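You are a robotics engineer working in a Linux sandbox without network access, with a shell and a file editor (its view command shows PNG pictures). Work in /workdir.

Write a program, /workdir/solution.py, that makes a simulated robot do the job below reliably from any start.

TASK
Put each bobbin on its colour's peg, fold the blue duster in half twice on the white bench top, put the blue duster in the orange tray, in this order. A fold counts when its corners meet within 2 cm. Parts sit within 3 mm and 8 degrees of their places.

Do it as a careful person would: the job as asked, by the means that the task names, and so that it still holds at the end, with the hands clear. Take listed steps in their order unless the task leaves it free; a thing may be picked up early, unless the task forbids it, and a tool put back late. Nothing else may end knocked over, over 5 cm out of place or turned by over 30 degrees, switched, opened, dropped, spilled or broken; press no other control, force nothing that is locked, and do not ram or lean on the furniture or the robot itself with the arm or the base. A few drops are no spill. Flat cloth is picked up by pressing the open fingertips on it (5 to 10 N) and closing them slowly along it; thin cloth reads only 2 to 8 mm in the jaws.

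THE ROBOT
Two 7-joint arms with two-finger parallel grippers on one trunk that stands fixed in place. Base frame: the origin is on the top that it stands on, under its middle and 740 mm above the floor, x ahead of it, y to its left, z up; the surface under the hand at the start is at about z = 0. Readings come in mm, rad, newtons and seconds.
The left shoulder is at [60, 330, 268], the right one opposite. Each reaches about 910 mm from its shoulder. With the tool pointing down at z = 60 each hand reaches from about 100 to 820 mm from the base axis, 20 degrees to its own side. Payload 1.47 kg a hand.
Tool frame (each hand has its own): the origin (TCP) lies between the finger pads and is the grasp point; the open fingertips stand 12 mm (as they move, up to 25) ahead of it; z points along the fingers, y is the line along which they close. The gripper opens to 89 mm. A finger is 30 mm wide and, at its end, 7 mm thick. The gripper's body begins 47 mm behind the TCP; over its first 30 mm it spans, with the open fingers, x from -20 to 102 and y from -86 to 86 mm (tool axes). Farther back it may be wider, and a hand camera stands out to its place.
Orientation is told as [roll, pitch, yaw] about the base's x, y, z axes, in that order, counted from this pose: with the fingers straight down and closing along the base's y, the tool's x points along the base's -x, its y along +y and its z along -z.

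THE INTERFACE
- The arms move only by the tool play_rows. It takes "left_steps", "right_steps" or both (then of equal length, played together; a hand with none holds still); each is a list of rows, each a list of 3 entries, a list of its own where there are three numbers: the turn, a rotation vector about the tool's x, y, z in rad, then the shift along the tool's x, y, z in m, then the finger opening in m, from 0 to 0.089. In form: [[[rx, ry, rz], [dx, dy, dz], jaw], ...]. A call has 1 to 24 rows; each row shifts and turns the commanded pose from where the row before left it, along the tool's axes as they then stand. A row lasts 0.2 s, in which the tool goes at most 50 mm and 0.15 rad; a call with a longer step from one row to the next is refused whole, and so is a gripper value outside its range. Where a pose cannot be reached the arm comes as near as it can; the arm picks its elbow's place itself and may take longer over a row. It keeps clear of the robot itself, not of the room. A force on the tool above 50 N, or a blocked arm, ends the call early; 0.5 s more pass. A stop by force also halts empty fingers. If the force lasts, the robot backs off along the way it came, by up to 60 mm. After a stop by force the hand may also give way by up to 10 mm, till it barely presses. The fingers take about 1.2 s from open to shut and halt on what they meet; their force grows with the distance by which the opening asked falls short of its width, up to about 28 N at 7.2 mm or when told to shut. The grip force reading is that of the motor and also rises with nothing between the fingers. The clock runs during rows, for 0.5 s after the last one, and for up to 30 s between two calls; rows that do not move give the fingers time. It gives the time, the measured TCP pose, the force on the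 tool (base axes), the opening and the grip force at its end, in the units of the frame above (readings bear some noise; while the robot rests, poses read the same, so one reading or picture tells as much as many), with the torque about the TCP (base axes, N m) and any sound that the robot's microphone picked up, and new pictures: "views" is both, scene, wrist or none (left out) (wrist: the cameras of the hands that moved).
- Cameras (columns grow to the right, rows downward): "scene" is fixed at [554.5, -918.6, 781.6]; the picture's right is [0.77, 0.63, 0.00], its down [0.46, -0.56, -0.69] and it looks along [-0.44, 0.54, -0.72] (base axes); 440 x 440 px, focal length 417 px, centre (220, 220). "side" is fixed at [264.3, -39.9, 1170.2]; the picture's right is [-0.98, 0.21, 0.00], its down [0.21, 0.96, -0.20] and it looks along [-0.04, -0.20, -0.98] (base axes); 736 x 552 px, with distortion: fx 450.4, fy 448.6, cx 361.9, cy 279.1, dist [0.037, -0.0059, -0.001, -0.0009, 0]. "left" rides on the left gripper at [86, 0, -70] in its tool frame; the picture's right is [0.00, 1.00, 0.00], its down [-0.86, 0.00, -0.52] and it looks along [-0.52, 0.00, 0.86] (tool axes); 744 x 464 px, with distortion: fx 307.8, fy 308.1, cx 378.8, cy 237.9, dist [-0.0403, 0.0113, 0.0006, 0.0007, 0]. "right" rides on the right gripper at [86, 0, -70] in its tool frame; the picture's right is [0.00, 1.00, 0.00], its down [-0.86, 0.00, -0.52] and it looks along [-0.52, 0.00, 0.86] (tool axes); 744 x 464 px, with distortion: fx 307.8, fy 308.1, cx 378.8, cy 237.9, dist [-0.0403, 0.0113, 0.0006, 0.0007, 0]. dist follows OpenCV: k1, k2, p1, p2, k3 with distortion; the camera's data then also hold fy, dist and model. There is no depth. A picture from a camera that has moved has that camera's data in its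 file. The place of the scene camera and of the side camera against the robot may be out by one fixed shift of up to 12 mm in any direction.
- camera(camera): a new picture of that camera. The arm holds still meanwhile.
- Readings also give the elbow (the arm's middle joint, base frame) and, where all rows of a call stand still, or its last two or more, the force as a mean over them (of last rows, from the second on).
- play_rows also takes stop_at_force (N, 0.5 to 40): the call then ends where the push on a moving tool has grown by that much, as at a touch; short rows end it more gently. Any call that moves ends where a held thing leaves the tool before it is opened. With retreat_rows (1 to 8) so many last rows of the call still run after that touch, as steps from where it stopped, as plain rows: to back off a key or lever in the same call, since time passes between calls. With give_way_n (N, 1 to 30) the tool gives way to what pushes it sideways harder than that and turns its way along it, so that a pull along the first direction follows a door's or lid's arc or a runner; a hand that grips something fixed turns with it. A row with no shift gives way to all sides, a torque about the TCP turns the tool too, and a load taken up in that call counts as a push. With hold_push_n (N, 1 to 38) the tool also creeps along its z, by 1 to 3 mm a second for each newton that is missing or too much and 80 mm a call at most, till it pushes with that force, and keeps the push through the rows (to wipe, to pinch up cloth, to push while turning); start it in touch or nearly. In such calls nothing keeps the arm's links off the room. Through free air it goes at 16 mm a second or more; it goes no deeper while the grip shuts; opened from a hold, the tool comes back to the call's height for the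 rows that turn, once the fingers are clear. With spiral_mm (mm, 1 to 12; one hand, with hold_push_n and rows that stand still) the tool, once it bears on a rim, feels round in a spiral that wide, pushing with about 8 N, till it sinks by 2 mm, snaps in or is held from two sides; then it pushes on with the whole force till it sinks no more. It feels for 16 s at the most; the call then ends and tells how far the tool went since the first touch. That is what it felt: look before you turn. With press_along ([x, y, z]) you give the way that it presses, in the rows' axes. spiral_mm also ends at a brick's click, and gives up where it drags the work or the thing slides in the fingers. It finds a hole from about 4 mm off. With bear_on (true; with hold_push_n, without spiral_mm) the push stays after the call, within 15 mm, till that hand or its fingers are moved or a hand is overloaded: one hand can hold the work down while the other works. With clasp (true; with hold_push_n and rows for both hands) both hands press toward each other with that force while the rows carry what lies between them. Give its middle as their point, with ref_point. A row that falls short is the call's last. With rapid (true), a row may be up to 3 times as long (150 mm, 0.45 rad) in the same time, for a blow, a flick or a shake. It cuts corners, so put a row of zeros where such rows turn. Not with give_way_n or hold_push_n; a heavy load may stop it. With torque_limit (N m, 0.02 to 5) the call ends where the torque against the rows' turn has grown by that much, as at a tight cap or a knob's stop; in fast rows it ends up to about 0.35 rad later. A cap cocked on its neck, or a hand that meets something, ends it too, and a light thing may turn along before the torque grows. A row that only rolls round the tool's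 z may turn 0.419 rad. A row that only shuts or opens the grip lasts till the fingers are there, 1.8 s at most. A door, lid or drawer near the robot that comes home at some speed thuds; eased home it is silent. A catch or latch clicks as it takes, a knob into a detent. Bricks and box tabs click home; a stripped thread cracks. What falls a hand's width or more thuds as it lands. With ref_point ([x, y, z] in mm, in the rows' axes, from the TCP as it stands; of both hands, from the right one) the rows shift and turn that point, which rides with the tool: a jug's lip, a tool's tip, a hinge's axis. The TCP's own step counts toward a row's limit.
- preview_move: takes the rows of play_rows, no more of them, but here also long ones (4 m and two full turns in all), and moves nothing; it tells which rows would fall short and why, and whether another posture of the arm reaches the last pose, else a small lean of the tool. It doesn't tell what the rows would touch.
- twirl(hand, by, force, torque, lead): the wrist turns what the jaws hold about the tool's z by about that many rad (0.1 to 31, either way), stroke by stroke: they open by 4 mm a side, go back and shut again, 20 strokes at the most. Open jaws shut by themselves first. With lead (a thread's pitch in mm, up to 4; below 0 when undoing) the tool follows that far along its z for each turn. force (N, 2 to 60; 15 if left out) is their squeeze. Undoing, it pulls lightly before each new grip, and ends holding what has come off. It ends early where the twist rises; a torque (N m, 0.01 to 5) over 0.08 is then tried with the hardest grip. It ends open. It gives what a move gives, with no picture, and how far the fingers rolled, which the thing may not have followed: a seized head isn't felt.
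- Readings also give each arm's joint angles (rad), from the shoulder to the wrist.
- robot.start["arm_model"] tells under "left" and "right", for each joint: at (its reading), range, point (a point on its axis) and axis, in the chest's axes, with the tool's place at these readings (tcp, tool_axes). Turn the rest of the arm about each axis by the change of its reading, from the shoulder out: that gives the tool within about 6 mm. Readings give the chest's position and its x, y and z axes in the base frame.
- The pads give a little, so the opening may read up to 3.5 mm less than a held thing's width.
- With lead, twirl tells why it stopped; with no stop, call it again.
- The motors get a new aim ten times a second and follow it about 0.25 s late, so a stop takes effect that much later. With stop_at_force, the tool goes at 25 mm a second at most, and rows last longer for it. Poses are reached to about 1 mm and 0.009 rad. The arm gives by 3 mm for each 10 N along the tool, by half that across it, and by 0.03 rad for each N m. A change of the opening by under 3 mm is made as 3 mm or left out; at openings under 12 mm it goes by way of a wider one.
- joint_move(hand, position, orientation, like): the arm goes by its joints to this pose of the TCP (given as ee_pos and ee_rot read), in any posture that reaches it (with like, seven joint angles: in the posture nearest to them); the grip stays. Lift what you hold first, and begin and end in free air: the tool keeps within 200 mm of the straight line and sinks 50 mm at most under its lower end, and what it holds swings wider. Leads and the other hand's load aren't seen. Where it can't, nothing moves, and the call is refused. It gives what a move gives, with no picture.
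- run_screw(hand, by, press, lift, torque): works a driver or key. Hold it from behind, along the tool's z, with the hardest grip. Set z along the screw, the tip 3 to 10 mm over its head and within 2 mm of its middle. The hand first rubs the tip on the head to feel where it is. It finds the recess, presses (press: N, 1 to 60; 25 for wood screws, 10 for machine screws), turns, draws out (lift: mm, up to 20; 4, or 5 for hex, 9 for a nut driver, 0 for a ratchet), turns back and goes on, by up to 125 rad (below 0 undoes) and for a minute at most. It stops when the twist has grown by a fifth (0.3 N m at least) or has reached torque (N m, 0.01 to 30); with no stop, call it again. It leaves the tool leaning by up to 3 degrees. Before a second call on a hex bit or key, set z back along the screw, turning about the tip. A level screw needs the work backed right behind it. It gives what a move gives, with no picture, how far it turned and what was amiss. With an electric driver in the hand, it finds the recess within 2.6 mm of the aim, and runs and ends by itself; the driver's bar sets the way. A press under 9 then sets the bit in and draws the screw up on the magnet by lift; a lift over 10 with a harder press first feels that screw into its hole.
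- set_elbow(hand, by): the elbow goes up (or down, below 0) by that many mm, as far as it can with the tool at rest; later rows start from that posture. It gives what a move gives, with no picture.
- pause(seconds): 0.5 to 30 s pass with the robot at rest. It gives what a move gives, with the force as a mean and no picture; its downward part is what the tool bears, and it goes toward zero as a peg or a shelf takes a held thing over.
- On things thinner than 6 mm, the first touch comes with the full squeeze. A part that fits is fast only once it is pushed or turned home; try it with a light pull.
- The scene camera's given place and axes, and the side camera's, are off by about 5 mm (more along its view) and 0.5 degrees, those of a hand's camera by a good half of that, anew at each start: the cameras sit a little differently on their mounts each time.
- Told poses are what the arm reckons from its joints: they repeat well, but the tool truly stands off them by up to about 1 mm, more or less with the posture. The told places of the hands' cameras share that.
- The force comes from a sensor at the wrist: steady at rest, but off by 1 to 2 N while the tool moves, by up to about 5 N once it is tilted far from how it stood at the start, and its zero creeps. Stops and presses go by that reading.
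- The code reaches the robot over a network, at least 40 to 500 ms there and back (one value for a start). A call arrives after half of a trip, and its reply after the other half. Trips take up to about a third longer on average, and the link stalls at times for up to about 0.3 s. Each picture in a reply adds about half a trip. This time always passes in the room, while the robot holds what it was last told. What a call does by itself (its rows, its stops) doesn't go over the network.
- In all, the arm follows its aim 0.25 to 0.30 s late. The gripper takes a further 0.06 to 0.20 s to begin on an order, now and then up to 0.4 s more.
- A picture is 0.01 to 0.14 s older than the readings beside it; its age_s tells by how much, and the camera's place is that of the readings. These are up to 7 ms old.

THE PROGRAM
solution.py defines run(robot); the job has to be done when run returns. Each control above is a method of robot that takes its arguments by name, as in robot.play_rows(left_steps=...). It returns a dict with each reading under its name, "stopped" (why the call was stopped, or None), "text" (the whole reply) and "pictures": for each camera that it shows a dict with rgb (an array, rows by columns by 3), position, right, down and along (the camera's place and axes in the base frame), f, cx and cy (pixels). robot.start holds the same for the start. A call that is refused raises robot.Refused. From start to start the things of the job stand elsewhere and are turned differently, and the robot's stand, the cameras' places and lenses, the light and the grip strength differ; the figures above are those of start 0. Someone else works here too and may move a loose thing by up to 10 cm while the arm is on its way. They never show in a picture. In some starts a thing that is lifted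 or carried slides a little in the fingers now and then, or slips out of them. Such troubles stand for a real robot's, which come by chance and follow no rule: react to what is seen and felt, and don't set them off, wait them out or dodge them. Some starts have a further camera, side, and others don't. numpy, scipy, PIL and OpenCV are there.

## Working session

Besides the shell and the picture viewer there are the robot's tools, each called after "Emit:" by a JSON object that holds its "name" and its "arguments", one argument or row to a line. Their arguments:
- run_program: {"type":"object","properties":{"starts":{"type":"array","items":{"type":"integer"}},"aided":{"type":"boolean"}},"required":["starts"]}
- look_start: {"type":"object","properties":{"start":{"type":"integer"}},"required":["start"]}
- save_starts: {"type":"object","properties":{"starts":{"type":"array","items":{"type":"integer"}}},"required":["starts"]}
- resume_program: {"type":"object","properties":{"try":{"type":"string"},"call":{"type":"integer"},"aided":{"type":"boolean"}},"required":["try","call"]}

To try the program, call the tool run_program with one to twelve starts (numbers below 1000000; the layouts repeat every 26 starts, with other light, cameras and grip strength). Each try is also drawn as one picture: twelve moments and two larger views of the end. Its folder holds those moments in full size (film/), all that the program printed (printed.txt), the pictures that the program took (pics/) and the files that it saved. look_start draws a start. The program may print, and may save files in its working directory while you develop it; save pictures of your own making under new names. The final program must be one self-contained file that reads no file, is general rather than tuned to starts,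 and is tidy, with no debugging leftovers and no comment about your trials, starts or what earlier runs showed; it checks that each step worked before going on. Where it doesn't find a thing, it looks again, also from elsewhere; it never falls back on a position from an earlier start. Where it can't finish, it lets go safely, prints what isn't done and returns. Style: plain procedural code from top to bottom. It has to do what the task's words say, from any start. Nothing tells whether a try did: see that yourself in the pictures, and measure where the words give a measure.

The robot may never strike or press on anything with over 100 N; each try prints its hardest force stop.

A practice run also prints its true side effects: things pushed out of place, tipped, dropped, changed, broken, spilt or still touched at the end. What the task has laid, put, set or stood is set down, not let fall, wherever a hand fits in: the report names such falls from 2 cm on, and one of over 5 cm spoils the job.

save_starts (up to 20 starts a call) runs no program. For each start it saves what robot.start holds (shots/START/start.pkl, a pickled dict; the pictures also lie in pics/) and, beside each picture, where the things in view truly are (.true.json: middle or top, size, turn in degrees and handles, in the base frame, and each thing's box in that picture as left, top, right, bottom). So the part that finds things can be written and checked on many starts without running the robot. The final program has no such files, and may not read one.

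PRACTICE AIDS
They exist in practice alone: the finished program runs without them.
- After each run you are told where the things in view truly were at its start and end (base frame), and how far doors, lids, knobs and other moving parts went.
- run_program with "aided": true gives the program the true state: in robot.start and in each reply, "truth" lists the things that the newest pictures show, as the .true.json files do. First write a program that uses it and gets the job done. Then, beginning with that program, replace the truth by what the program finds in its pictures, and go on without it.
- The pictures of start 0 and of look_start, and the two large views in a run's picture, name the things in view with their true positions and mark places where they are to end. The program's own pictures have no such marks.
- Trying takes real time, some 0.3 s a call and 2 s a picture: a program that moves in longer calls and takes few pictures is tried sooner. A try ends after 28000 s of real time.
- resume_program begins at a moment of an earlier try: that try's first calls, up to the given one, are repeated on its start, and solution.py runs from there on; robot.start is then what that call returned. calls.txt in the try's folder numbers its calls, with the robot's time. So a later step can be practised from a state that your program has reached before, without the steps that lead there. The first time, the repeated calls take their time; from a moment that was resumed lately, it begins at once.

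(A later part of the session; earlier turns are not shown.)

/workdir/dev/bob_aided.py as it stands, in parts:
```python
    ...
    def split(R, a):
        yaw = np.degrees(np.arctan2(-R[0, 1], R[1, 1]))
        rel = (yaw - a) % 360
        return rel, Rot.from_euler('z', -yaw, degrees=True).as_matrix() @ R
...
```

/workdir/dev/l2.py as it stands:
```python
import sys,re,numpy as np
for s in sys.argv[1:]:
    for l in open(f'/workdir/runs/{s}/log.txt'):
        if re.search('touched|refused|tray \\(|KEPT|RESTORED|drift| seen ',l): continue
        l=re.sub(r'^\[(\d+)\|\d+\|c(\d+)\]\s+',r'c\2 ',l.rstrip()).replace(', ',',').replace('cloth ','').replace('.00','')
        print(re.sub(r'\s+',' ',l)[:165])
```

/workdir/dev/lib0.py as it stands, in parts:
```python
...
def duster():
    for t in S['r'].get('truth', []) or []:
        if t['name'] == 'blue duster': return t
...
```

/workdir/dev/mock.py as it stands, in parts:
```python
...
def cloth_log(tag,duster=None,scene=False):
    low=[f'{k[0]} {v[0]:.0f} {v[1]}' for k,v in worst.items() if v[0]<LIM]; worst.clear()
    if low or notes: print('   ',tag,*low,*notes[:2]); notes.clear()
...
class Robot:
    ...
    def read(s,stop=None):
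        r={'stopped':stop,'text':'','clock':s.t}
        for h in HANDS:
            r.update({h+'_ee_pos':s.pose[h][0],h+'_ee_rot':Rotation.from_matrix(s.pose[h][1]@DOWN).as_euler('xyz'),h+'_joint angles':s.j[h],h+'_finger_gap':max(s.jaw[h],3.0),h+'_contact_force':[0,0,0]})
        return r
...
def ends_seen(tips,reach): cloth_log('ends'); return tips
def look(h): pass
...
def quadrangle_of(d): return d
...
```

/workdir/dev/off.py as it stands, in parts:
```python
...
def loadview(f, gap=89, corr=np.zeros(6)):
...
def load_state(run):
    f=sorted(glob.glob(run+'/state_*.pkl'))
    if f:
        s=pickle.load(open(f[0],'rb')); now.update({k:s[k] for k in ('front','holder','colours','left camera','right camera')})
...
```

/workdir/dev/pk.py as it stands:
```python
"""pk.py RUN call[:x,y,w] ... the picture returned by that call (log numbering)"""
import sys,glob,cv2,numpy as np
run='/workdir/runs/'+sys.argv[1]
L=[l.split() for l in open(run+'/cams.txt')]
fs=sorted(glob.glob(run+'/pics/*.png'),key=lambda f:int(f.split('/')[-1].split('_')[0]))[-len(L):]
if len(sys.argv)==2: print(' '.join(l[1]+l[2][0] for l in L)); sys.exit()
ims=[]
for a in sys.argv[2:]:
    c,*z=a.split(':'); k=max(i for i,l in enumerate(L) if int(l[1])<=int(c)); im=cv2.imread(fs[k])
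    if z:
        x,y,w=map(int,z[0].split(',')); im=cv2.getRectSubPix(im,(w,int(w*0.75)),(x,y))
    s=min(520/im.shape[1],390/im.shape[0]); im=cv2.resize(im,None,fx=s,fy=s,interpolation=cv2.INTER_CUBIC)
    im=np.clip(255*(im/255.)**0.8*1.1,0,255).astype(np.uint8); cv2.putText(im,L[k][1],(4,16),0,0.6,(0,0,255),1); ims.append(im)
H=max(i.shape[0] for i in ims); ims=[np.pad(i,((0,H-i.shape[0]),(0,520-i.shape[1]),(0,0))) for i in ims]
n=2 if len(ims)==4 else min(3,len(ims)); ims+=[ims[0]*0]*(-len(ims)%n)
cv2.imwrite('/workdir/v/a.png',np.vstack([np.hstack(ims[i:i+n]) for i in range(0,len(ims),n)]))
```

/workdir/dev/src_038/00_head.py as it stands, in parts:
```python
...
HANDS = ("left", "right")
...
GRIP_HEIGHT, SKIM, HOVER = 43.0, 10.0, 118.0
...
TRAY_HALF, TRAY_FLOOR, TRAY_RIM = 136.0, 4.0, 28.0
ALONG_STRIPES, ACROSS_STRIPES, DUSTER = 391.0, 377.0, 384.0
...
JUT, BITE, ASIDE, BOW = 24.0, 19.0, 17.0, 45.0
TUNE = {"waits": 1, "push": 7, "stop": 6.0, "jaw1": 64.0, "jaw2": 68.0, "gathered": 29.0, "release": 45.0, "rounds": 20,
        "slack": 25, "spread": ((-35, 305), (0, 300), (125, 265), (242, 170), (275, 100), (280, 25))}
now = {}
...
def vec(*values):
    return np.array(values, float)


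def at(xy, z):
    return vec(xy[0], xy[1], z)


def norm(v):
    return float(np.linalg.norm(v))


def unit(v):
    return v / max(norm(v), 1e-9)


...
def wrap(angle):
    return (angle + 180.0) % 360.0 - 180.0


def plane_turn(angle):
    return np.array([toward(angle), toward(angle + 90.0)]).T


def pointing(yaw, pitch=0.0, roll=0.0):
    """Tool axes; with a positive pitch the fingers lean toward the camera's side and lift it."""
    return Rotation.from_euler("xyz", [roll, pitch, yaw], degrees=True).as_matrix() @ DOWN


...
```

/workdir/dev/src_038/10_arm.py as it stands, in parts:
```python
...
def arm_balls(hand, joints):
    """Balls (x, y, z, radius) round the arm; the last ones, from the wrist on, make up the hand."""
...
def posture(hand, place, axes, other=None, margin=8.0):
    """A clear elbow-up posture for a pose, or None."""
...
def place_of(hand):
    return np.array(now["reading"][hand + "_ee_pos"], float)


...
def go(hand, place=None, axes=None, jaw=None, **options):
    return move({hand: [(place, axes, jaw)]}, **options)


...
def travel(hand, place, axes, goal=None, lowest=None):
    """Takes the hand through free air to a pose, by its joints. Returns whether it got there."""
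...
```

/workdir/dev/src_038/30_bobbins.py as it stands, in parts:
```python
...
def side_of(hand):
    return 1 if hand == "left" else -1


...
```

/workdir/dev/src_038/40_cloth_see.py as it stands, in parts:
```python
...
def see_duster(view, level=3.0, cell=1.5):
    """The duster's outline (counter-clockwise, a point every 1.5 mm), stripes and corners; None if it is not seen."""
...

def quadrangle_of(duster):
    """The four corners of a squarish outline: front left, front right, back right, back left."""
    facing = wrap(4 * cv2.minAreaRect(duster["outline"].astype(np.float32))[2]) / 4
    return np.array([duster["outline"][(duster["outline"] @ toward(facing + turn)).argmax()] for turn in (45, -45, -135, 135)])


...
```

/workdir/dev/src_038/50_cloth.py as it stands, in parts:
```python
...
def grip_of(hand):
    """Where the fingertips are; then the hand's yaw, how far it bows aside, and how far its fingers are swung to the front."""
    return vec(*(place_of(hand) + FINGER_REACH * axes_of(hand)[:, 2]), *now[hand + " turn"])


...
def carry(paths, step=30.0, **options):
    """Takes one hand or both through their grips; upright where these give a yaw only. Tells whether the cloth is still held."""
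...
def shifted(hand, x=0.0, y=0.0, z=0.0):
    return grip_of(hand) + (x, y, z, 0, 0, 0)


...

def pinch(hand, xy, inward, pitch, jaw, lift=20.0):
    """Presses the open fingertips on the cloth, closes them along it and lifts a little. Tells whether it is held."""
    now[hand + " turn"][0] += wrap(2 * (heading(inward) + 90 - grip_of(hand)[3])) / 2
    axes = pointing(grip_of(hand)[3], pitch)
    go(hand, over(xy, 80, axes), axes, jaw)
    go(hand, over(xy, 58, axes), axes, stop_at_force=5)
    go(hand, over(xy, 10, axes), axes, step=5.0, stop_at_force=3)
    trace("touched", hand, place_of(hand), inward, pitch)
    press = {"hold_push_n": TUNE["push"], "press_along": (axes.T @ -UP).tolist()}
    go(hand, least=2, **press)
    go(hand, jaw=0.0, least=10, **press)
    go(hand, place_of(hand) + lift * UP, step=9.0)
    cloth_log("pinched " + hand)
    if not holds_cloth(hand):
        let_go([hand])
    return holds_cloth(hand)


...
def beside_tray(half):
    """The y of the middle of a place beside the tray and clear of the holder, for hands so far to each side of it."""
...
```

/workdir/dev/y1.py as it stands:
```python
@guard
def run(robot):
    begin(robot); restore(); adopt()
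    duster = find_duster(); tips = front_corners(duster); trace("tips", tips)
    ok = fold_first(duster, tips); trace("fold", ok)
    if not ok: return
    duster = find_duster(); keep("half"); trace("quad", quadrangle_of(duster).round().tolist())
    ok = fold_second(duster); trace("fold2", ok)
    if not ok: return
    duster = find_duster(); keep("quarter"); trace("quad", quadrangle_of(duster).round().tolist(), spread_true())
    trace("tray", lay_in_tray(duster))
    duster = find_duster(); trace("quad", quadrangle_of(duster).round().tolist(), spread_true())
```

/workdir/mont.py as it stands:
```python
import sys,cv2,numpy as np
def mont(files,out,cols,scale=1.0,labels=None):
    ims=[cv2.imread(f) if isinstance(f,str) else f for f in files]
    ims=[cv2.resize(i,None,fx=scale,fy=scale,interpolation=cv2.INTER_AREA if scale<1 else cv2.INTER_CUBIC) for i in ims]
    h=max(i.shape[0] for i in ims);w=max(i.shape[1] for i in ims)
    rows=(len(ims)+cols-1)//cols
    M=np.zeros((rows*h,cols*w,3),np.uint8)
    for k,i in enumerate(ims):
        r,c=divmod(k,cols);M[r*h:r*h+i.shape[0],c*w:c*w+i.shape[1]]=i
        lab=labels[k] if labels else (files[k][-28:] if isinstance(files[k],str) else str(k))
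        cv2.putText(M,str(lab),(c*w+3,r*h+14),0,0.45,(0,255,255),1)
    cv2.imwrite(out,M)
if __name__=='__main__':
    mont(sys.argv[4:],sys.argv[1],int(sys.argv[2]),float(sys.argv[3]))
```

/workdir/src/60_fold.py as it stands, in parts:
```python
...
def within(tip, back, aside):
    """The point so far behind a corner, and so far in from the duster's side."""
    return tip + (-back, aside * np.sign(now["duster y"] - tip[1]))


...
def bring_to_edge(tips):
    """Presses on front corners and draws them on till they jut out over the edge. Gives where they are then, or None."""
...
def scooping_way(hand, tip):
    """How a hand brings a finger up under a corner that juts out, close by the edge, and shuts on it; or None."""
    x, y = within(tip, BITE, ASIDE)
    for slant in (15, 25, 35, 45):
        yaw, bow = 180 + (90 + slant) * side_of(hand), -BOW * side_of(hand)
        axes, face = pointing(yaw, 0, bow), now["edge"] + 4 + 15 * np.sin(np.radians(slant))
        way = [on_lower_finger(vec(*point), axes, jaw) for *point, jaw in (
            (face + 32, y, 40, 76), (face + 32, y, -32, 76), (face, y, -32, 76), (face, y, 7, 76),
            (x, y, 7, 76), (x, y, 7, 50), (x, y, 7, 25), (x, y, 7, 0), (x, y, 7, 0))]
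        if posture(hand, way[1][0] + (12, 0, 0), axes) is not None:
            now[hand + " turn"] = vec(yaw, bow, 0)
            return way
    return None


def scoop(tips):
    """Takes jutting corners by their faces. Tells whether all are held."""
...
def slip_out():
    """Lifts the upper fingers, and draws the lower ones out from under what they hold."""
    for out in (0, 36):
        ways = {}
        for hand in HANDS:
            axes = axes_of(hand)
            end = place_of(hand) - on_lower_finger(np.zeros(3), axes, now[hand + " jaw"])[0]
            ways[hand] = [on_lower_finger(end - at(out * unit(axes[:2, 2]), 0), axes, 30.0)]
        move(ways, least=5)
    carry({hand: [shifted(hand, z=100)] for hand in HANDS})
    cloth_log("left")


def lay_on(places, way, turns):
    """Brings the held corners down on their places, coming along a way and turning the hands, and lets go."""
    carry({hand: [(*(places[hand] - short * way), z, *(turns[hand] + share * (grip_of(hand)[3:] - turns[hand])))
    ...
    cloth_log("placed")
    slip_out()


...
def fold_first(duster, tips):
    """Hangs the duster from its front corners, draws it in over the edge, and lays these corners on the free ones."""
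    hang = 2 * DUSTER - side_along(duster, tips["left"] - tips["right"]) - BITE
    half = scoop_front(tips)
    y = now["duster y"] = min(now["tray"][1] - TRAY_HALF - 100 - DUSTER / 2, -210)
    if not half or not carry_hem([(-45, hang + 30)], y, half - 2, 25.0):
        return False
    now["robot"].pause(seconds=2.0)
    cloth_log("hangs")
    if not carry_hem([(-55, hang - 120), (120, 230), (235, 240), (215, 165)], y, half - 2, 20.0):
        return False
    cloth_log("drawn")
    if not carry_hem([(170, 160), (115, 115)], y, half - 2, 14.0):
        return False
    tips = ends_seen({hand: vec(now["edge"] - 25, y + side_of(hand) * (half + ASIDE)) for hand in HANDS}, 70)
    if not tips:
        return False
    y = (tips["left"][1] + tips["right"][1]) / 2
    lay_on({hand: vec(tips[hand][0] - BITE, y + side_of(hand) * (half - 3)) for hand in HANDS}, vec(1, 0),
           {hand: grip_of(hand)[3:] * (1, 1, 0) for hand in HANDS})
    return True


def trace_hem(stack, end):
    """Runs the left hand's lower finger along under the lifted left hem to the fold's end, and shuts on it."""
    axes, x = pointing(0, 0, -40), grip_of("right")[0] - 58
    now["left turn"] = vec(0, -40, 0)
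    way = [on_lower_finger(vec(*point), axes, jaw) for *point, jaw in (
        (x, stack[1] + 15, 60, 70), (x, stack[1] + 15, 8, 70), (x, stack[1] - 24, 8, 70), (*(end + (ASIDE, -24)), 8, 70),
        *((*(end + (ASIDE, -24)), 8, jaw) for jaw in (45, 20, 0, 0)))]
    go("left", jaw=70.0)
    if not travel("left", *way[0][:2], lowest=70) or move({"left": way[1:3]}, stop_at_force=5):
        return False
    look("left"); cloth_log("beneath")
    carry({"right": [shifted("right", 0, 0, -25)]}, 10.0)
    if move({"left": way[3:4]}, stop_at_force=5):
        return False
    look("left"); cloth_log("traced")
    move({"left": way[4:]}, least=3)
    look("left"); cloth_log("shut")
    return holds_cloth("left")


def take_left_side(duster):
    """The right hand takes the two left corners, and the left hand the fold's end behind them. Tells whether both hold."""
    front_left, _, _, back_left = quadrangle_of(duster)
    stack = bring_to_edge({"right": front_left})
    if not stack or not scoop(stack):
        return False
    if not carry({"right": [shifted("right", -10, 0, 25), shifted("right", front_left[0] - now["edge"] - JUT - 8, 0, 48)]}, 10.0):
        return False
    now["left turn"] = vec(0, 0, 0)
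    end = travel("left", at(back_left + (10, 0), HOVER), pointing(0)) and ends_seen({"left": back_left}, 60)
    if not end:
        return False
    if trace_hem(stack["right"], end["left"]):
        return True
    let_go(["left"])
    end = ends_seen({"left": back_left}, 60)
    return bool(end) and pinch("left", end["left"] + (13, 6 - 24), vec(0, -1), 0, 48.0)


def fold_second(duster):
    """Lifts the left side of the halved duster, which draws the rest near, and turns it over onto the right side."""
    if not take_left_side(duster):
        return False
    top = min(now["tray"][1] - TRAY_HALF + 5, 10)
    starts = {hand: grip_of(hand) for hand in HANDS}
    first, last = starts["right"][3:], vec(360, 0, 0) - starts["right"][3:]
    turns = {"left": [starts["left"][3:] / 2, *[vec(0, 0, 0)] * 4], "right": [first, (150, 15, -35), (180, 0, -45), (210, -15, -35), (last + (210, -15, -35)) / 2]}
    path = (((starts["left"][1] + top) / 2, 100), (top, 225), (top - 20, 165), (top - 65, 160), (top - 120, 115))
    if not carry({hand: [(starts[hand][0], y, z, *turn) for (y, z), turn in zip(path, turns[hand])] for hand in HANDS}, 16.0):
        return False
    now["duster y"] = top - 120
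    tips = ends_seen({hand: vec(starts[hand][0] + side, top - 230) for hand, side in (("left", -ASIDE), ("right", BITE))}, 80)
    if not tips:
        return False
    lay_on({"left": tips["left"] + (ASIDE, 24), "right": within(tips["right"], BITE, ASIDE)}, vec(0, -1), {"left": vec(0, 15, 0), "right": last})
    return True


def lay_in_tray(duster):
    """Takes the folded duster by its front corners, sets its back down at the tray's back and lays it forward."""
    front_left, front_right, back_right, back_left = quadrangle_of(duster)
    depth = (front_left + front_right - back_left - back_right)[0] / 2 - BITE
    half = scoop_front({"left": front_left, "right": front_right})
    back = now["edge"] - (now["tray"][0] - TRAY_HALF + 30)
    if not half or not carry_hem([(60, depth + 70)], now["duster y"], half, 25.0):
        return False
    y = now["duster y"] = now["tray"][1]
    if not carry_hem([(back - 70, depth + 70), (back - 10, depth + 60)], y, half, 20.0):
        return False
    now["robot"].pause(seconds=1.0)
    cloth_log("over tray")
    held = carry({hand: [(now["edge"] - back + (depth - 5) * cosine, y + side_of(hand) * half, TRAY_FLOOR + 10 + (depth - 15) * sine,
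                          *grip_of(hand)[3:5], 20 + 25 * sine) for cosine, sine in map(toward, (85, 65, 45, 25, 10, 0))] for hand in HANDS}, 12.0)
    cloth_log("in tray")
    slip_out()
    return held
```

```bash
cd /workdir && cat > dev/t41.py <<'EOF'
exec(open('/workdir/dev/off.py').read())
np.set_printoptions(precision=0)
def J(hand,tip,axes): return posture(hand,vec(*tip)-25*axes[:,2],axes,margin=-300)
def worst(a,b):
    d=np.linalg.norm(a[:,None,:3]-b[None,:,:3],axis=2)-a[:,None,3]-b[None,:,3]; i,j=np.unravel_index(d.argmin(),d.shape); return '%d(%d,%d)'%(d[i,j],i,j)
for front,y in ((450,-215),(500,-170),(500,-200),(500,-230)):
    now['front']=front; e=front+10
    print(front,y)
    for slant in (15,0,-15):
        out=[]
        for bow in (15,0,-12):
            for z in (11,60):
                r=J('right',(e-25,y,z),pointing(270+slant,0,-45)); l=J('left',(e-185,y,z),pointing(0,0,bow))
                out.append('--' if r is None or l is None else worst(arm_balls('left',l),arm_balls('right',r)))
        print('  slant',slant,out)
print(arm_balls('right',r)[:9]); print(arm_balls('left',l)[:9])
EOF
python3 dev/t41.py
```

```text
450 -215
  slant 15 ['28(6,0)', '0(6,2)', '40(7,4)', '18(7,4)', '61(7,4)', '43(7,4)']
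  slant 0 ['34(6,0)', '6(6,2)', '50(7,4)', '29(7,4)', '78(7,4)', '56(7,2)']
  slant -15 ['43(6,0)', '18(6,2)', '61(7,4)', '42(7,4)', '96(7,4)', '73(7,2)']
500 -170
  slant 15 ['-21(6,2)', '-48(6,2)', '7(7,4)', '-13(7,2)', '34(7,2)', '15(7,2)']
  slant 0 ['-7(6,2)', '-32(6,2)', '21(7,2)', '0(7,2)', '51(7,2)', '34(7,2)']
  slant -15 ['15(6,2)', '-8(6,2)', '44(7,2)', '23(7,2)', '76(7,2)', '59(7,2)']
500 -200
  slant 15 ['-14(6,2)', '-41(6,2)', '8(7,4)', '-10(7,4)', '34(7,2)', '13(7,2)']
  slant 0 ['-5(6,2)', '-33(6,2)', '22(7,4)', '0(7,2)', '47(7,2)', '27(7,2)']
  slant -15 ['12(6,2)', '-13(6,2)', '39(7,4)', '18(7,2)', '69(7,2)', '50(7,2)']
500 -230
  slant 15 ['-5(6,2)', '-33(6,2)', '9(7,4)', '-11(6,2)', '31(7,4)', '12(7,2)']
  slant 0 ['-2(6,2)', '-31(6,2)', '19(7,4)', '1(7,4)', '43(7,2)', '21(7,2)']
  slant -15 ['10(6,2)', '-16(6,2)', '33(7,4)', '15(7,2)', '62(7,2)', '41(7,2)']
[[ 159. -322.  376.   65.]
 [ 258. -314.  484.   58.]
 [ 292. -256.  448.   65.]
 [ 300. -366.  448.   65.]
 [ 392. -304.  405.   62.]
 [ 504. -295.  354.   62.]
 [ 615. -286.  304.   62.]
 [ 666. -278.  247.   50.]
 [ 618. -266.  198.   46.]]
[[  93.  264.  394.   65.]
 [ 127.  197.  521.   58.]
 [ 196.  182.  494.   65.]
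 [  98.  132.  494.   65.]
 [ 188.   76.  440.   62.]
 [ 235.  -18.  376.   62.]
 [ 283. -112.  313.   62.]
 [ 325. -175.  319.   50.]
 [ 325. -189.  251.   46.]]
```

```bash
cd /workdir && python3 - <<'EOF'
p='src/60_fold.py'; s=open(p).read()
a=s.index('def trace_hem'); b=s.index('def lay_in_tray')
s=s[:a]+'''def take_left_side(duster):
    """The right hand takes the two left corners, and the left hand the fold's end behind them. Gives the left hand's bite, or None."""
    front_left, _, _, back_left = quadrangle_of(duster)
    stack = bring_to_edge({"right": front_left})
    if not stack or not scoop(stack) or not carry({"right": [shifted("right", front_left[0] - now["edge"] - JUT, 0, 6)]}, 8.0):
        return None
    now["left turn"] = vec(0, 0, 0)
    for jaw in TUNE["end jaws"]:
        go("left", jaw=jaw)
        end = travel("left", at(back_left + (10, 0), HOVER), pointing(0)) and ends_seen({"left": back_left}, 60)
        if end and pinch("left", end["left"] + (13, 5 - jaw / 2), vec(0, -1), 0, jaw, 8.0, jaw / 2):
            look("left")
            return jaw - 5
        look("left")
    return None


def fold_second(duster):
    """Lifts the left side of the halved duster, which draws the rest near, and turns it over onto the right side."""
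    bite = take_left_side(duster)
    if not bite:
        return False
    top = min(now["tray"][1] - TRAY_HALF + 5, 10)
    left, right = grip_of("left"), grip_of("right")
    path = (((left[1] + top) / 2, 100, right[3:]), (top, 225, (150, 15, -35)), (top - 20, 165, (180, 0, -45)),
            (top - 65, 160, (210, -15, -35)), (top - 120, 115, (240, -30, -20)))
    if not carry({"left": [(left[0], y, z, 0) for y, z, _ in path],
                  "right": [(right[0], y + (bite - ASIDE) * share, z, *turn) for (y, z, turn), share in zip(path, (0.7, 0, 0, -0.5, -0.7))]}, 16.0):
        return False
    now["duster y"] = top - 120
    tips = ends_seen({"left": vec(left[0] - 13, top - 230), "right": vec(right[0] + BITE, top - 230)}, 80)
    if not tips:
        return False
    lay_on({"left": tips["left"] + (13, 0.7 * bite), "right": within(tips["right"], BITE, ASIDE)}, vec(0, -1),
           {"left": vec(0, 3, 0), "right": vec(275, -BOW, 0)})
    return True


'''+s[b:]
s=s.replace("    carry({hand: [shifted(hand, z=100)] for hand in HANDS})\n    cloth_log(\"left\")","    carry({hand: [shifted(hand, z=25), shifted(hand, 0, 90 * side_of(hand), 100)] for hand in HANDS})\n    cloth_log(\"left\")")
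s=s.replace("for slant in (15, 25, 35, 45):","for slant in (10, 25, 35, 45):")
s=s.replace('''min(now["tray"][1] - TRAY_HALF - 100 - DUSTER / 2, -210)''','''min(beside_tray(0), -210)''')
open(p,'w').write(s)
p='src/50_cloth.py'; s=open(p).read()
s=s.replace("def pinch(hand, xy, inward, pitch, jaw, lift=20.0):","def pinch(hand, xy, inward, pitch, jaw, lift=20.0, follow=0.0):")
s=s.replace("    go(hand, jaw=0.0, least=10, **press)","    go(hand, place_of(hand) + at(follow * inward, 0), jaw=0.0, least=10, **press)")
open(p,'w').write(s)
p='src/00_head.py'; s=open(p).read()
s=s.replace('TUNE = {"waits": 1,','TUNE = {"end jaws": (42.0, 58.0),')
open(p,'w').write(s)
EOF
python3 dev/mock.py 0 6 4 24; python3 build.py dev/e9.py dev/y1.py runs/017_start6/state_folds0_0.pkl
```

```text
layout 0 450.0 125.0 y -261.5
  fold1 True 52 [295. -45.   0.] [80. 45.  0.]
    ends l 8 [263, -26, 200] r 2 [438, -19, 180]
  fold2 True 52 [0. 3. 0.] [275. -45.   0.]
    over tray l 6 [174, 193, 252] r 8 [164, 47, 256]
    in tray l 9 [175, 193, 241] r 9 [165, 47, 246]
  tray True 47 [280. -45.  20.] [80. 45. 20.]
layout 6 500.0 175.0 y -211.5
  fold1 True 54 [305. -45.   0.] [80. 45.  0.]
    left l -20 [313, -194, 80] r -9 [513, -199, 64]
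  fold2 True 52 [0. 3. 0.] [275. -45.   0.]
  tray True 48 [295. -45.  20.] [80. 45. 20.]
layout 4 500.0 275.0 y -111.5
  fold1 True 52 [280. -45.   0.] [80. 45.  0.]
    left l -20 [313, -194, 80] r -9 [513, -199, 64]
  fold2 True 52 [0. 3. 0.] [275. -45.   0.]
  tray True 50 [295. -45.  20.] [80. 45. 20.]
layout 24 500.0 475.0 y 135.5
  fold1 True 54 [280. -45.   0.] [65. 45.  0.]
    left l -20 [313, -194, 80] r -9 [513, -199, 64]
  fold2 True 52 [0. 3. 0.] [275. -45.   0.]
    over tray r 12 [212, 390, 255]
    in tray l 11 [214, 560, 245]
  tray True 52 [295. -45.  20.] [80. 45. 20.]
runs/017_start6/state_folds0_0.pkl call [('240', '396.6', 'joint_move'), ('241', '396.7', 'camera')]
1825 lines
```

Emit:
{"name": "resume_program", "arguments": {
  "try": "017_start6",
  "call": 241,
  "aided": true
}}

```text
start 6: the program ran to its end; ended at 640 s after 143 calls; force stops 0; side effects: none; picture: runs/039_start6/film.png
truly, at the start (base frame, mm): bobbin holder middle [65.0, -575.0, 24.0], turned -81.0 degrees; red wire bobbin middle [318.0, -352.0, 23.0], turned 164.0 degrees; white wire bobbin middle [199.0, -453.0, 23.0], turned 115.0 degrees; green wire bobbin middle [412.0, -632.0, 23.0], turned 101.0 degrees; blue wire bobbin middle [197.0, -535.0, 23.0], turned -91.0 degrees; black wire bobbin middle [240.0, -322.0, 23.0], turned -150.0 degrees; yellow wire bobbin middle [413.0, -450.0, 23.0], turned 79.0 degrees; blue duster middle [370.0, -168.0, 22.0], its own corners [[358.0, -209.0, 1.0], [272.0, -123.0, 1.0], [432.0, -167.0, 1.0], [373.0, -247.0, 14.0]], 21% lying open; white bench top top [160.0, -210.0, 0.0], turned 90.0 degrees; cloth tray top [310.0, 175.0, 4.0], turned 90.0 degrees; orange tray middle [310.0, 175.0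, 14.0], turned 90.0 degrees
truly, at the end (base frame, mm): bobbin holder middle [65.0, -575.0, 24.0], turned -80.0 degrees; red wire bobbin middle [20.0, -514.0, 33.0], turned 66.0 degrees; white wire bobbin middle [32.0, -581.0, 33.0], turned 56.0 degrees; green wire bobbin middle [43.0, -647.0, 33.0], turned 54.0 degrees; blue wire bobbin middle [87.0, -502.0, 33.0], turned -115.0 degrees; black wire bobbin middle [99.0, -570.0, 33.0], turned 113.0 degrees; yellow wire bobbin middle [110.0, -637.0, 33.0], turned 20.0 degrees; blue duster middle [299.0, 167.0, 12.0], its own corners [[397.0, 97.0, 8.0], [384.0, 90.0, 9.0], [382.0, 88.0, 5.0], [390.0, 85.0, 15.0]], 22% lying open; white bench top top [160.0, -210.0, 0.0], turned 90.0 degrees; cloth tray top [310.0, 175.0, 4.0], turned 90.0 degrees; orange tray middle [310.0, 175.0, 14.0], turned 90.0 degrees
```

```bash
cd /workdir; python3 dev/l2.py 039_start6 | tail -n +8; python3 dev/pk.py 039_start6
```

```text
c38 scooped ((527,-67,25),(528,-450,21),(300,-449,3),(289,-69,3)) 0.76 top 25 l=[515,-79,9]/2.0 r=[515,-441,7]/2.0
c42 hangs ((553,-20,406),(553,-397,406),(549,-402,16),(532,-20,18)) 0.13 top 406 l=[556,-31,387]/2.0 r=[554,-387,387]/2.0
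c45 drawn ((294,-25,186),(300,-399,182),(457,-397,1),(453,-17,1)) 0.50 top 186 l=[295,-33,165]/2.0 r=[295,-388,164]/2.0
c48 ends 510.19 {left: ([454. -19.8],0.10,(119.45,14.73,3.30)),right: ([ 457.7 -390.6],0.54,(99.59,4.79,4.03))}
c49 ends ((393,-21,135),(394,-399,134),(457,-397,1),(453,-17,1)) 0.47 top 135 l=[396,-31,115]/2.0 r=[395,-389,115]/2.0
c51 placed ((445,-17,26),(451,-393,26),(460,-394,1),(460,-14,1)) 0.47 top 26 l=[434,-27,11]/2.0 r=[438,-383,12]/2.0
c55 left ((451,-14,9),(458,-394,8),(459,-395,1),(458,-13,1)) 0.47 top 19 l=[455,76,120]/29.9 r=[463,-478,121]/29.9
c55 fold True
c59 survey ((451,-14,9),(458,-394,8),(459,-395,1),(458,-13,1)) 0.47 top 19 l=[379,446,375]/29.9
c59 quad ((454,-15),(459,-395),(276,-409),(280,-5))
c62 ends 510.15 {right: ([456.5 -12.3],0.69,(101.57,5.79,2.90))}
c63 ends ((451,-14,9),(458,-394,8),(459,-395,1),(458,-13,1)) 0.47 top 19 l=[379,446,375]/29.9 r=[412,-35,89]/12.3
c69 ends 510.15 {right: ([529.8 -20. ],0.23,(113.78,11.89,1.40))}
c70 ends ((532,-20,1),(447,-397,8),(447,-399,1),(530,-21,-17)) 0.47 top 19 l=[379,446,375]/29.9 r=[492,-32,89]/12.3
c74 under ((522,-19,23),(447,-397,8),(447,-399,1),(533,-24,16)) 0.47 top 24 l=[379,446,375]/29.9
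c76 scooped ((531,-23,17),(446,-397,8),(447,-399,1),(537,-21,20)) 0.47 top 23 l=[379,446,375]/29.9 r=[515,-37,8]/2.9
c81 ends 510.15 {left: ([291.8 1.7],0.97,(87.37,1.31,2.74))}
c82 ends ((450,-23,22),(459,-391,8),(460,-393,1),(457,-21,25)) 0.45 top 28 l=[289,-5,93]/42.0 r=[434,-37,13]/2.9
c89 pinched left ((450,-23,22),(459,-391,8),(460,-393,1),(457,-21,25)) 0.44 top 28 l=[304,-35,7]/11.7 r=[434,-37,13]/2.9
c94 ends 510.15 {left: ([ 333.4 -205.5],0.04,(71.58,12.80,6.02)),right: ([ 506. -187.4],0.82,(98.91,4.45,2.07))}
c95 ends ((435,-142,126),(505,-184,8),(506,-186,1),(435,-152,132)) 0.23 top 132 l=[304,-110,115]/11.2 r=[434,-124,115]/2.9
c97 placed ((497,-186,20),(505,-183,4),(506,-183,1),(503,-197,24)) 0.22 top 36 l=[347,-180,12]/11.2 r=[487,-171,12]/2.9
c101 left ((511,-181,11),(504,-187,6),(505,-187,1),(502,-194,13)) 0.23 top 36 l=[345,-110,110]/29.7 r=[512,-257,122]/29.9
c101 fold2 True
c106 survey ((511,-181,11),(504,-187,6),(505,-187,1),(502,-194,13)) 0.23 top 36 l=[380,446,375]/29.7
c106 quad ((485,-0),(501,-194),(339,-225),(306,-34)) (16,16)
c111 ends 510.46 {left: ([490.4 -4.6],1,(89.11,0.59,2.44)),right: ([ 499.6 -191.7],0.01,(131,20.50,0.92))}
c112 ends ((511,-181,11),(504,-187,6),(505,-187,1),(502,-194,13)) 0.23 top 36 l=[442,-20,90]/11.7 r=[459,-175,90]/12.1
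c119 ends 510.46 {left: ([533.9 -2.5],0.89,(83.43,3.28,2.64)),right: ([ 541.9 -195.3],0.34,(110.46,10.23,2.55))}
c120 ends ((549,-183,-4),(538,-188,-3),(529,-189,-15),(542,-195,4)) 0.24 top 33 l=[492,-25,89]/11.7 r=[493,-172,90]/12.1
c125 under ((541,-183,34),(530,-186,26),(530,-187,24),(528,-194,37)) 0.23 top 37
c127 scooped ((543,-183,37),(533,-186,27),(533,-187,25),(536,-196,34)) 0.23 top 37 l=[516,-21,10]/3.5 r=[515,-178,9]/4.8
c139 left ((397,97,8),(384,90,9),(382,88,5),(390,85,15)) 0.22 top 35 l=[366,365,120]/29.9 r=[375,1,120]/29.7
c139 tray True
c143 survey ((397,97,8),(384,90,9),(382,88,5),(390,85,15)) 0.22 top 35 l=[379,446,375]/29.9
c143 quad ((366,273),(383,85),(212,59),(196,244)) (17,18)
4r 6r 8r 10r 12r 15r 20l 21r 22s 28l 29r 30s 36s 38s 42s 45s 47l 48r 49s 51s 55s 59r 62r 63s 69r 70s 74s 76s 81l 82s 89s 90l 93l 94r 95s 97s 101s 106r 110l 111r 112s 118l 119r 120s 125s 127s 132s 135s 139s 143r
```

```bash
cd /workdir && python3 dev/pk.py 039_start6 81 90 93 94 106:372,150,260 110 111 119 143:372,200,300
```

```text
(no output)
```

View /workdir/v/a.png

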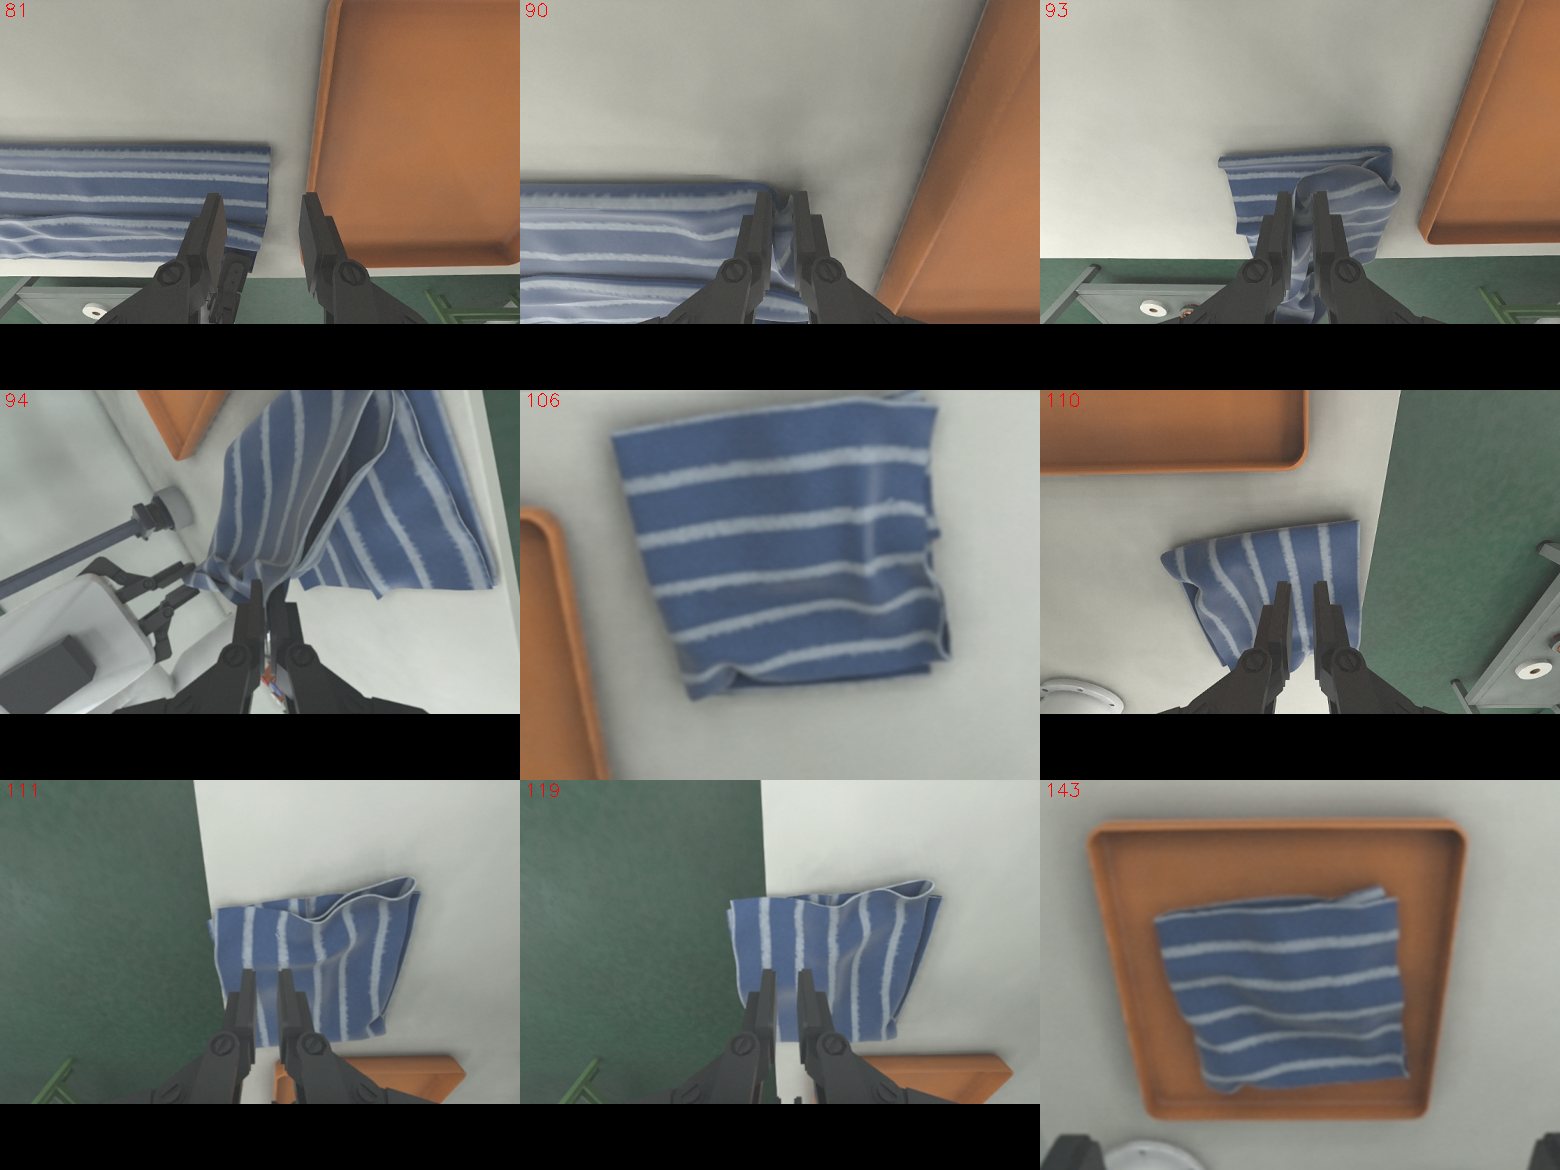

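```bash
cd /workdir && python3 - <<'EOF'
p='src/40_cloth_see.py'; s=open(p).read()
a=s.index('def quadrangle_of')
s=s[:a]+'''def square_corner(duster, near, outward, reach):
    """Where two hems meet near a place, in a corner that points a way (x, y), and how far the cloth falls short of that; or None."""
    outline = duster["outline"]
    found = np.flatnonzero((np.linalg.norm(outline - near, axis=1) < reach) & ~duster["hidden"])
    if not len(found):
        return None
    apex = found[(outline[found] @ outward).argmax()]
    slopes = duster["slopes"][np.linalg.norm(duster["inner"] - outline[apex], axis=1) < 70]
    frame = plane_turn(wrap(2 * np.degrees(np.angle(slopes.sum()))) / 4) * outward
    local = (outline.take(apex + np.arange(-45, 46), axis=0, mode="wrap") - outline[apex]) @ frame
    hems = [local[(local[:, 1 - k] < -10) & (local[:, 1 - k] > -50) & (local[:, k] > local[:, 1 - k]), k] for k in (0, 1)]
    if min(map(len, hems)) < 8:
        return None
    tip = outline[apex] + frame @ np.array([np.median(hem) for hem in hems])
    return tip, (tip - outline[apex]) @ unit(frame.sum(axis=1))


'''+s[a:]
open(p,'w').write(s)
EOF
cat > dev/t42.py <<'EOF'
exec(open('/workdir/dev/off.py').read())
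import re,ast
np.set_printoptions(precision=1)
for name in sys.argv[1:]:
    run='/workdir/runs/'+name; load_state(run)
    L=[l.split() for l in open(run+'/cams.txt')]
    fs=sorted(glob.glob(run+'/pics/*.png'),key=lambda f:int(f.split('/')[-1].split('_')[0]))[-len(L):]
    lines=open(run+'/log.txt').read().splitlines()
    for i,l in enumerate(lines):
        m=re.match(r'\[.*\|c(\d+)\] ends [\d.]+ (.*)',l)
        if not m: continue
        c=int(m.group(1)); T=np.array(ast.literal_eval(re.search(r'ends (\(\(.*?\)\))',lines[i+1]).group(1)),float)
        for hand,xy in re.findall(r'(left|right): \(\[([^\]]*)\]',m.group(2)):
            k=max(j for j,x in enumerate(L) if int(x[1])<=c and x[2]==hand); old=np.array(xy.split(),float)
            v=loadview(fs[k],float(L[k][3+(hand=='right')]),now.get(hand+' camera')); d=see_duster(v)
            near=T[np.linalg.norm(T[:,:2]-old,axis=1)<30]
            if not len(near): continue
            side=np.sign(old[1]-d['middle'][1]); r=square_corner(d,old+(5,5),vec(1,side),45)
            t=vec(near[:,0].max(),side*(side*near[:,1]).max())
            print(name[:3],c,hand[0],len(near),'z',near[:,2].min(),'old',(old-t)*(1,side),'new',r and ((r[0]-t)*(1,side),round(r[1],1)))
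EOF
python3 dev/t42.py 037_start6 038_start6 039_start6
```

```text
037 21 l 1 z 1.0 old [-1.   1.5] new (array([-1. ,  1.5]), np.float64(1.4))
037 21 r 1 z 1.0 old [-0.4  0.5] new (array([-0.6,  1.1]), np.float64(2.4))
037 29 l 1 z -12.0 old [-5.2  3.8] new (array([-3.5,  0.7]), np.float64(-1.2))
037 29 r 1 z -10.0 old [-1.9  2.2] new (array([-1.5, -0. ]), np.float64(0.3))
037 50 l 1 z 1.0 old [ 4.5 -3.6] new (array([6.6, 9.7]), np.float64(12.7))
037 50 r 1 z 1.0 old [ 1.4 -8.3] new (array([ 3.2, -1.6]), np.float64(4.6))
037 67 l 2 z 1.0 old [ 0.4 -0.4] new (array([2. , 4.3]), np.float64(5.9))
037 67 r 2 z 1.0 old [ 0.5 -2.7] new (array([ 3.5, -1.8]), np.float64(3.4))
037 75 l 2 z -17.0 old [-0.3 -3.8] new (array([-0.7,  6.5]), np.float64(6.7))
037 75 r 2 z -15.0 old [ 0.2 -3.6] new (array([1.8, 1.7]), np.float64(6.2))
038 21 l 1 z 1.0 old [-1.   1.5] new (array([-1. ,  1.5]), np.float64(1.4))
038 21 r 1 z 1.0 old [0.  0.5] new (array([-0.6,  1.2]), np.float64(2.3))
038 29 l 1 z -13.0 old [-5.3  4.2] new (array([-4.1,  1.1]), np.float64(-1.7))
038 29 r 1 z -9.0 old [-2.1  3.4] new (array([-0.7,  1.3]), np.float64(0.2))
038 52 l 1 z 1.0 old [ 4.2 -3.8] new (array([6.5, 9.1]), np.float64(12.8))
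038 52 r 1 z 1.0 old [ 2.  -7.1] new (array([ 3.9, -1.2]), np.float64(4.8))
038 69 l 2 z -2.0 old [-0.3  0.8] new (array([5.9, 1.6]), np.float64(6.6))
038 69 r 2 z 1.0 old [ 0.  -0.6] new (array([ 2.7, -2. ]), np.float64(2.8))
038 77 l 2 z -14.0 old [-7.2  4.2] new (array([2.8, 1.9]), np.float64(8.0))
038 77 r 2 z -14.0 old [-2.5  2.1] new (array([2.5, 0.4]), np.float64(4.6))
038 118 l 1 z 1.0 old [0.5 2.2] new (array([-2.3,  5.2]), np.float64(1.4))
038 135 l 3 z 1.0 old [-3.  -9.8] new (array([-5.7, -1.4]), np.float64(5.7))
038 143 l 3 z -15.0 old [-9.1  2.9] new (array([-11.6,   3.3]), np.float64(-0.2))
039 21 l 1 z 1.0 old [-1.   0.4] new (array([-1. ,  0.8]), np.float64(0.9))
039 21 r 1 z 1.0 old [0.  0.5] new (array([-0.4,  1.3]), np.float64(1.7))
039 29 l 1 z -11.0 old [-4.3  3.1] new (array([-2.8,  1.2]), np.float64(-0.4))
039 29 r 1 z -10.0 old [-2.   3.4] new (array([-1.5,  0.9]), np.float64(0.3))
039 48 l 1 z 1.0 old [ 1.  -2.8] new (array([4.2, 9.5]), np.float64(10.6))
039 48 r 1 z 1.0 old [ 0.7 -6.4] new (array([ 2.3, -1.7]), np.float64(3.6))
039 62 r 2 z 1.0 old [-1.5  0.7] new (array([1.5, 2.6]), np.float64(5.8))
039 69 r 2 z -17.0 old [-2.2  0. ] new (array([3.9, 2.4]), np.float64(7.8))
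039 94 r 2 z 1.0 old [0.  1.4] new (array([ 4.1, -0.6]), np.float64(4.3))
039 111 r 4 z 1.0 old [-11.4  -2.3] new (array([-3.5,  3.1]), np.float64(8.9))
039 119 r 4 z -15.0 old [-7.1  0.3] new (array([-3.,  4.]), np.float64(7.7))
```

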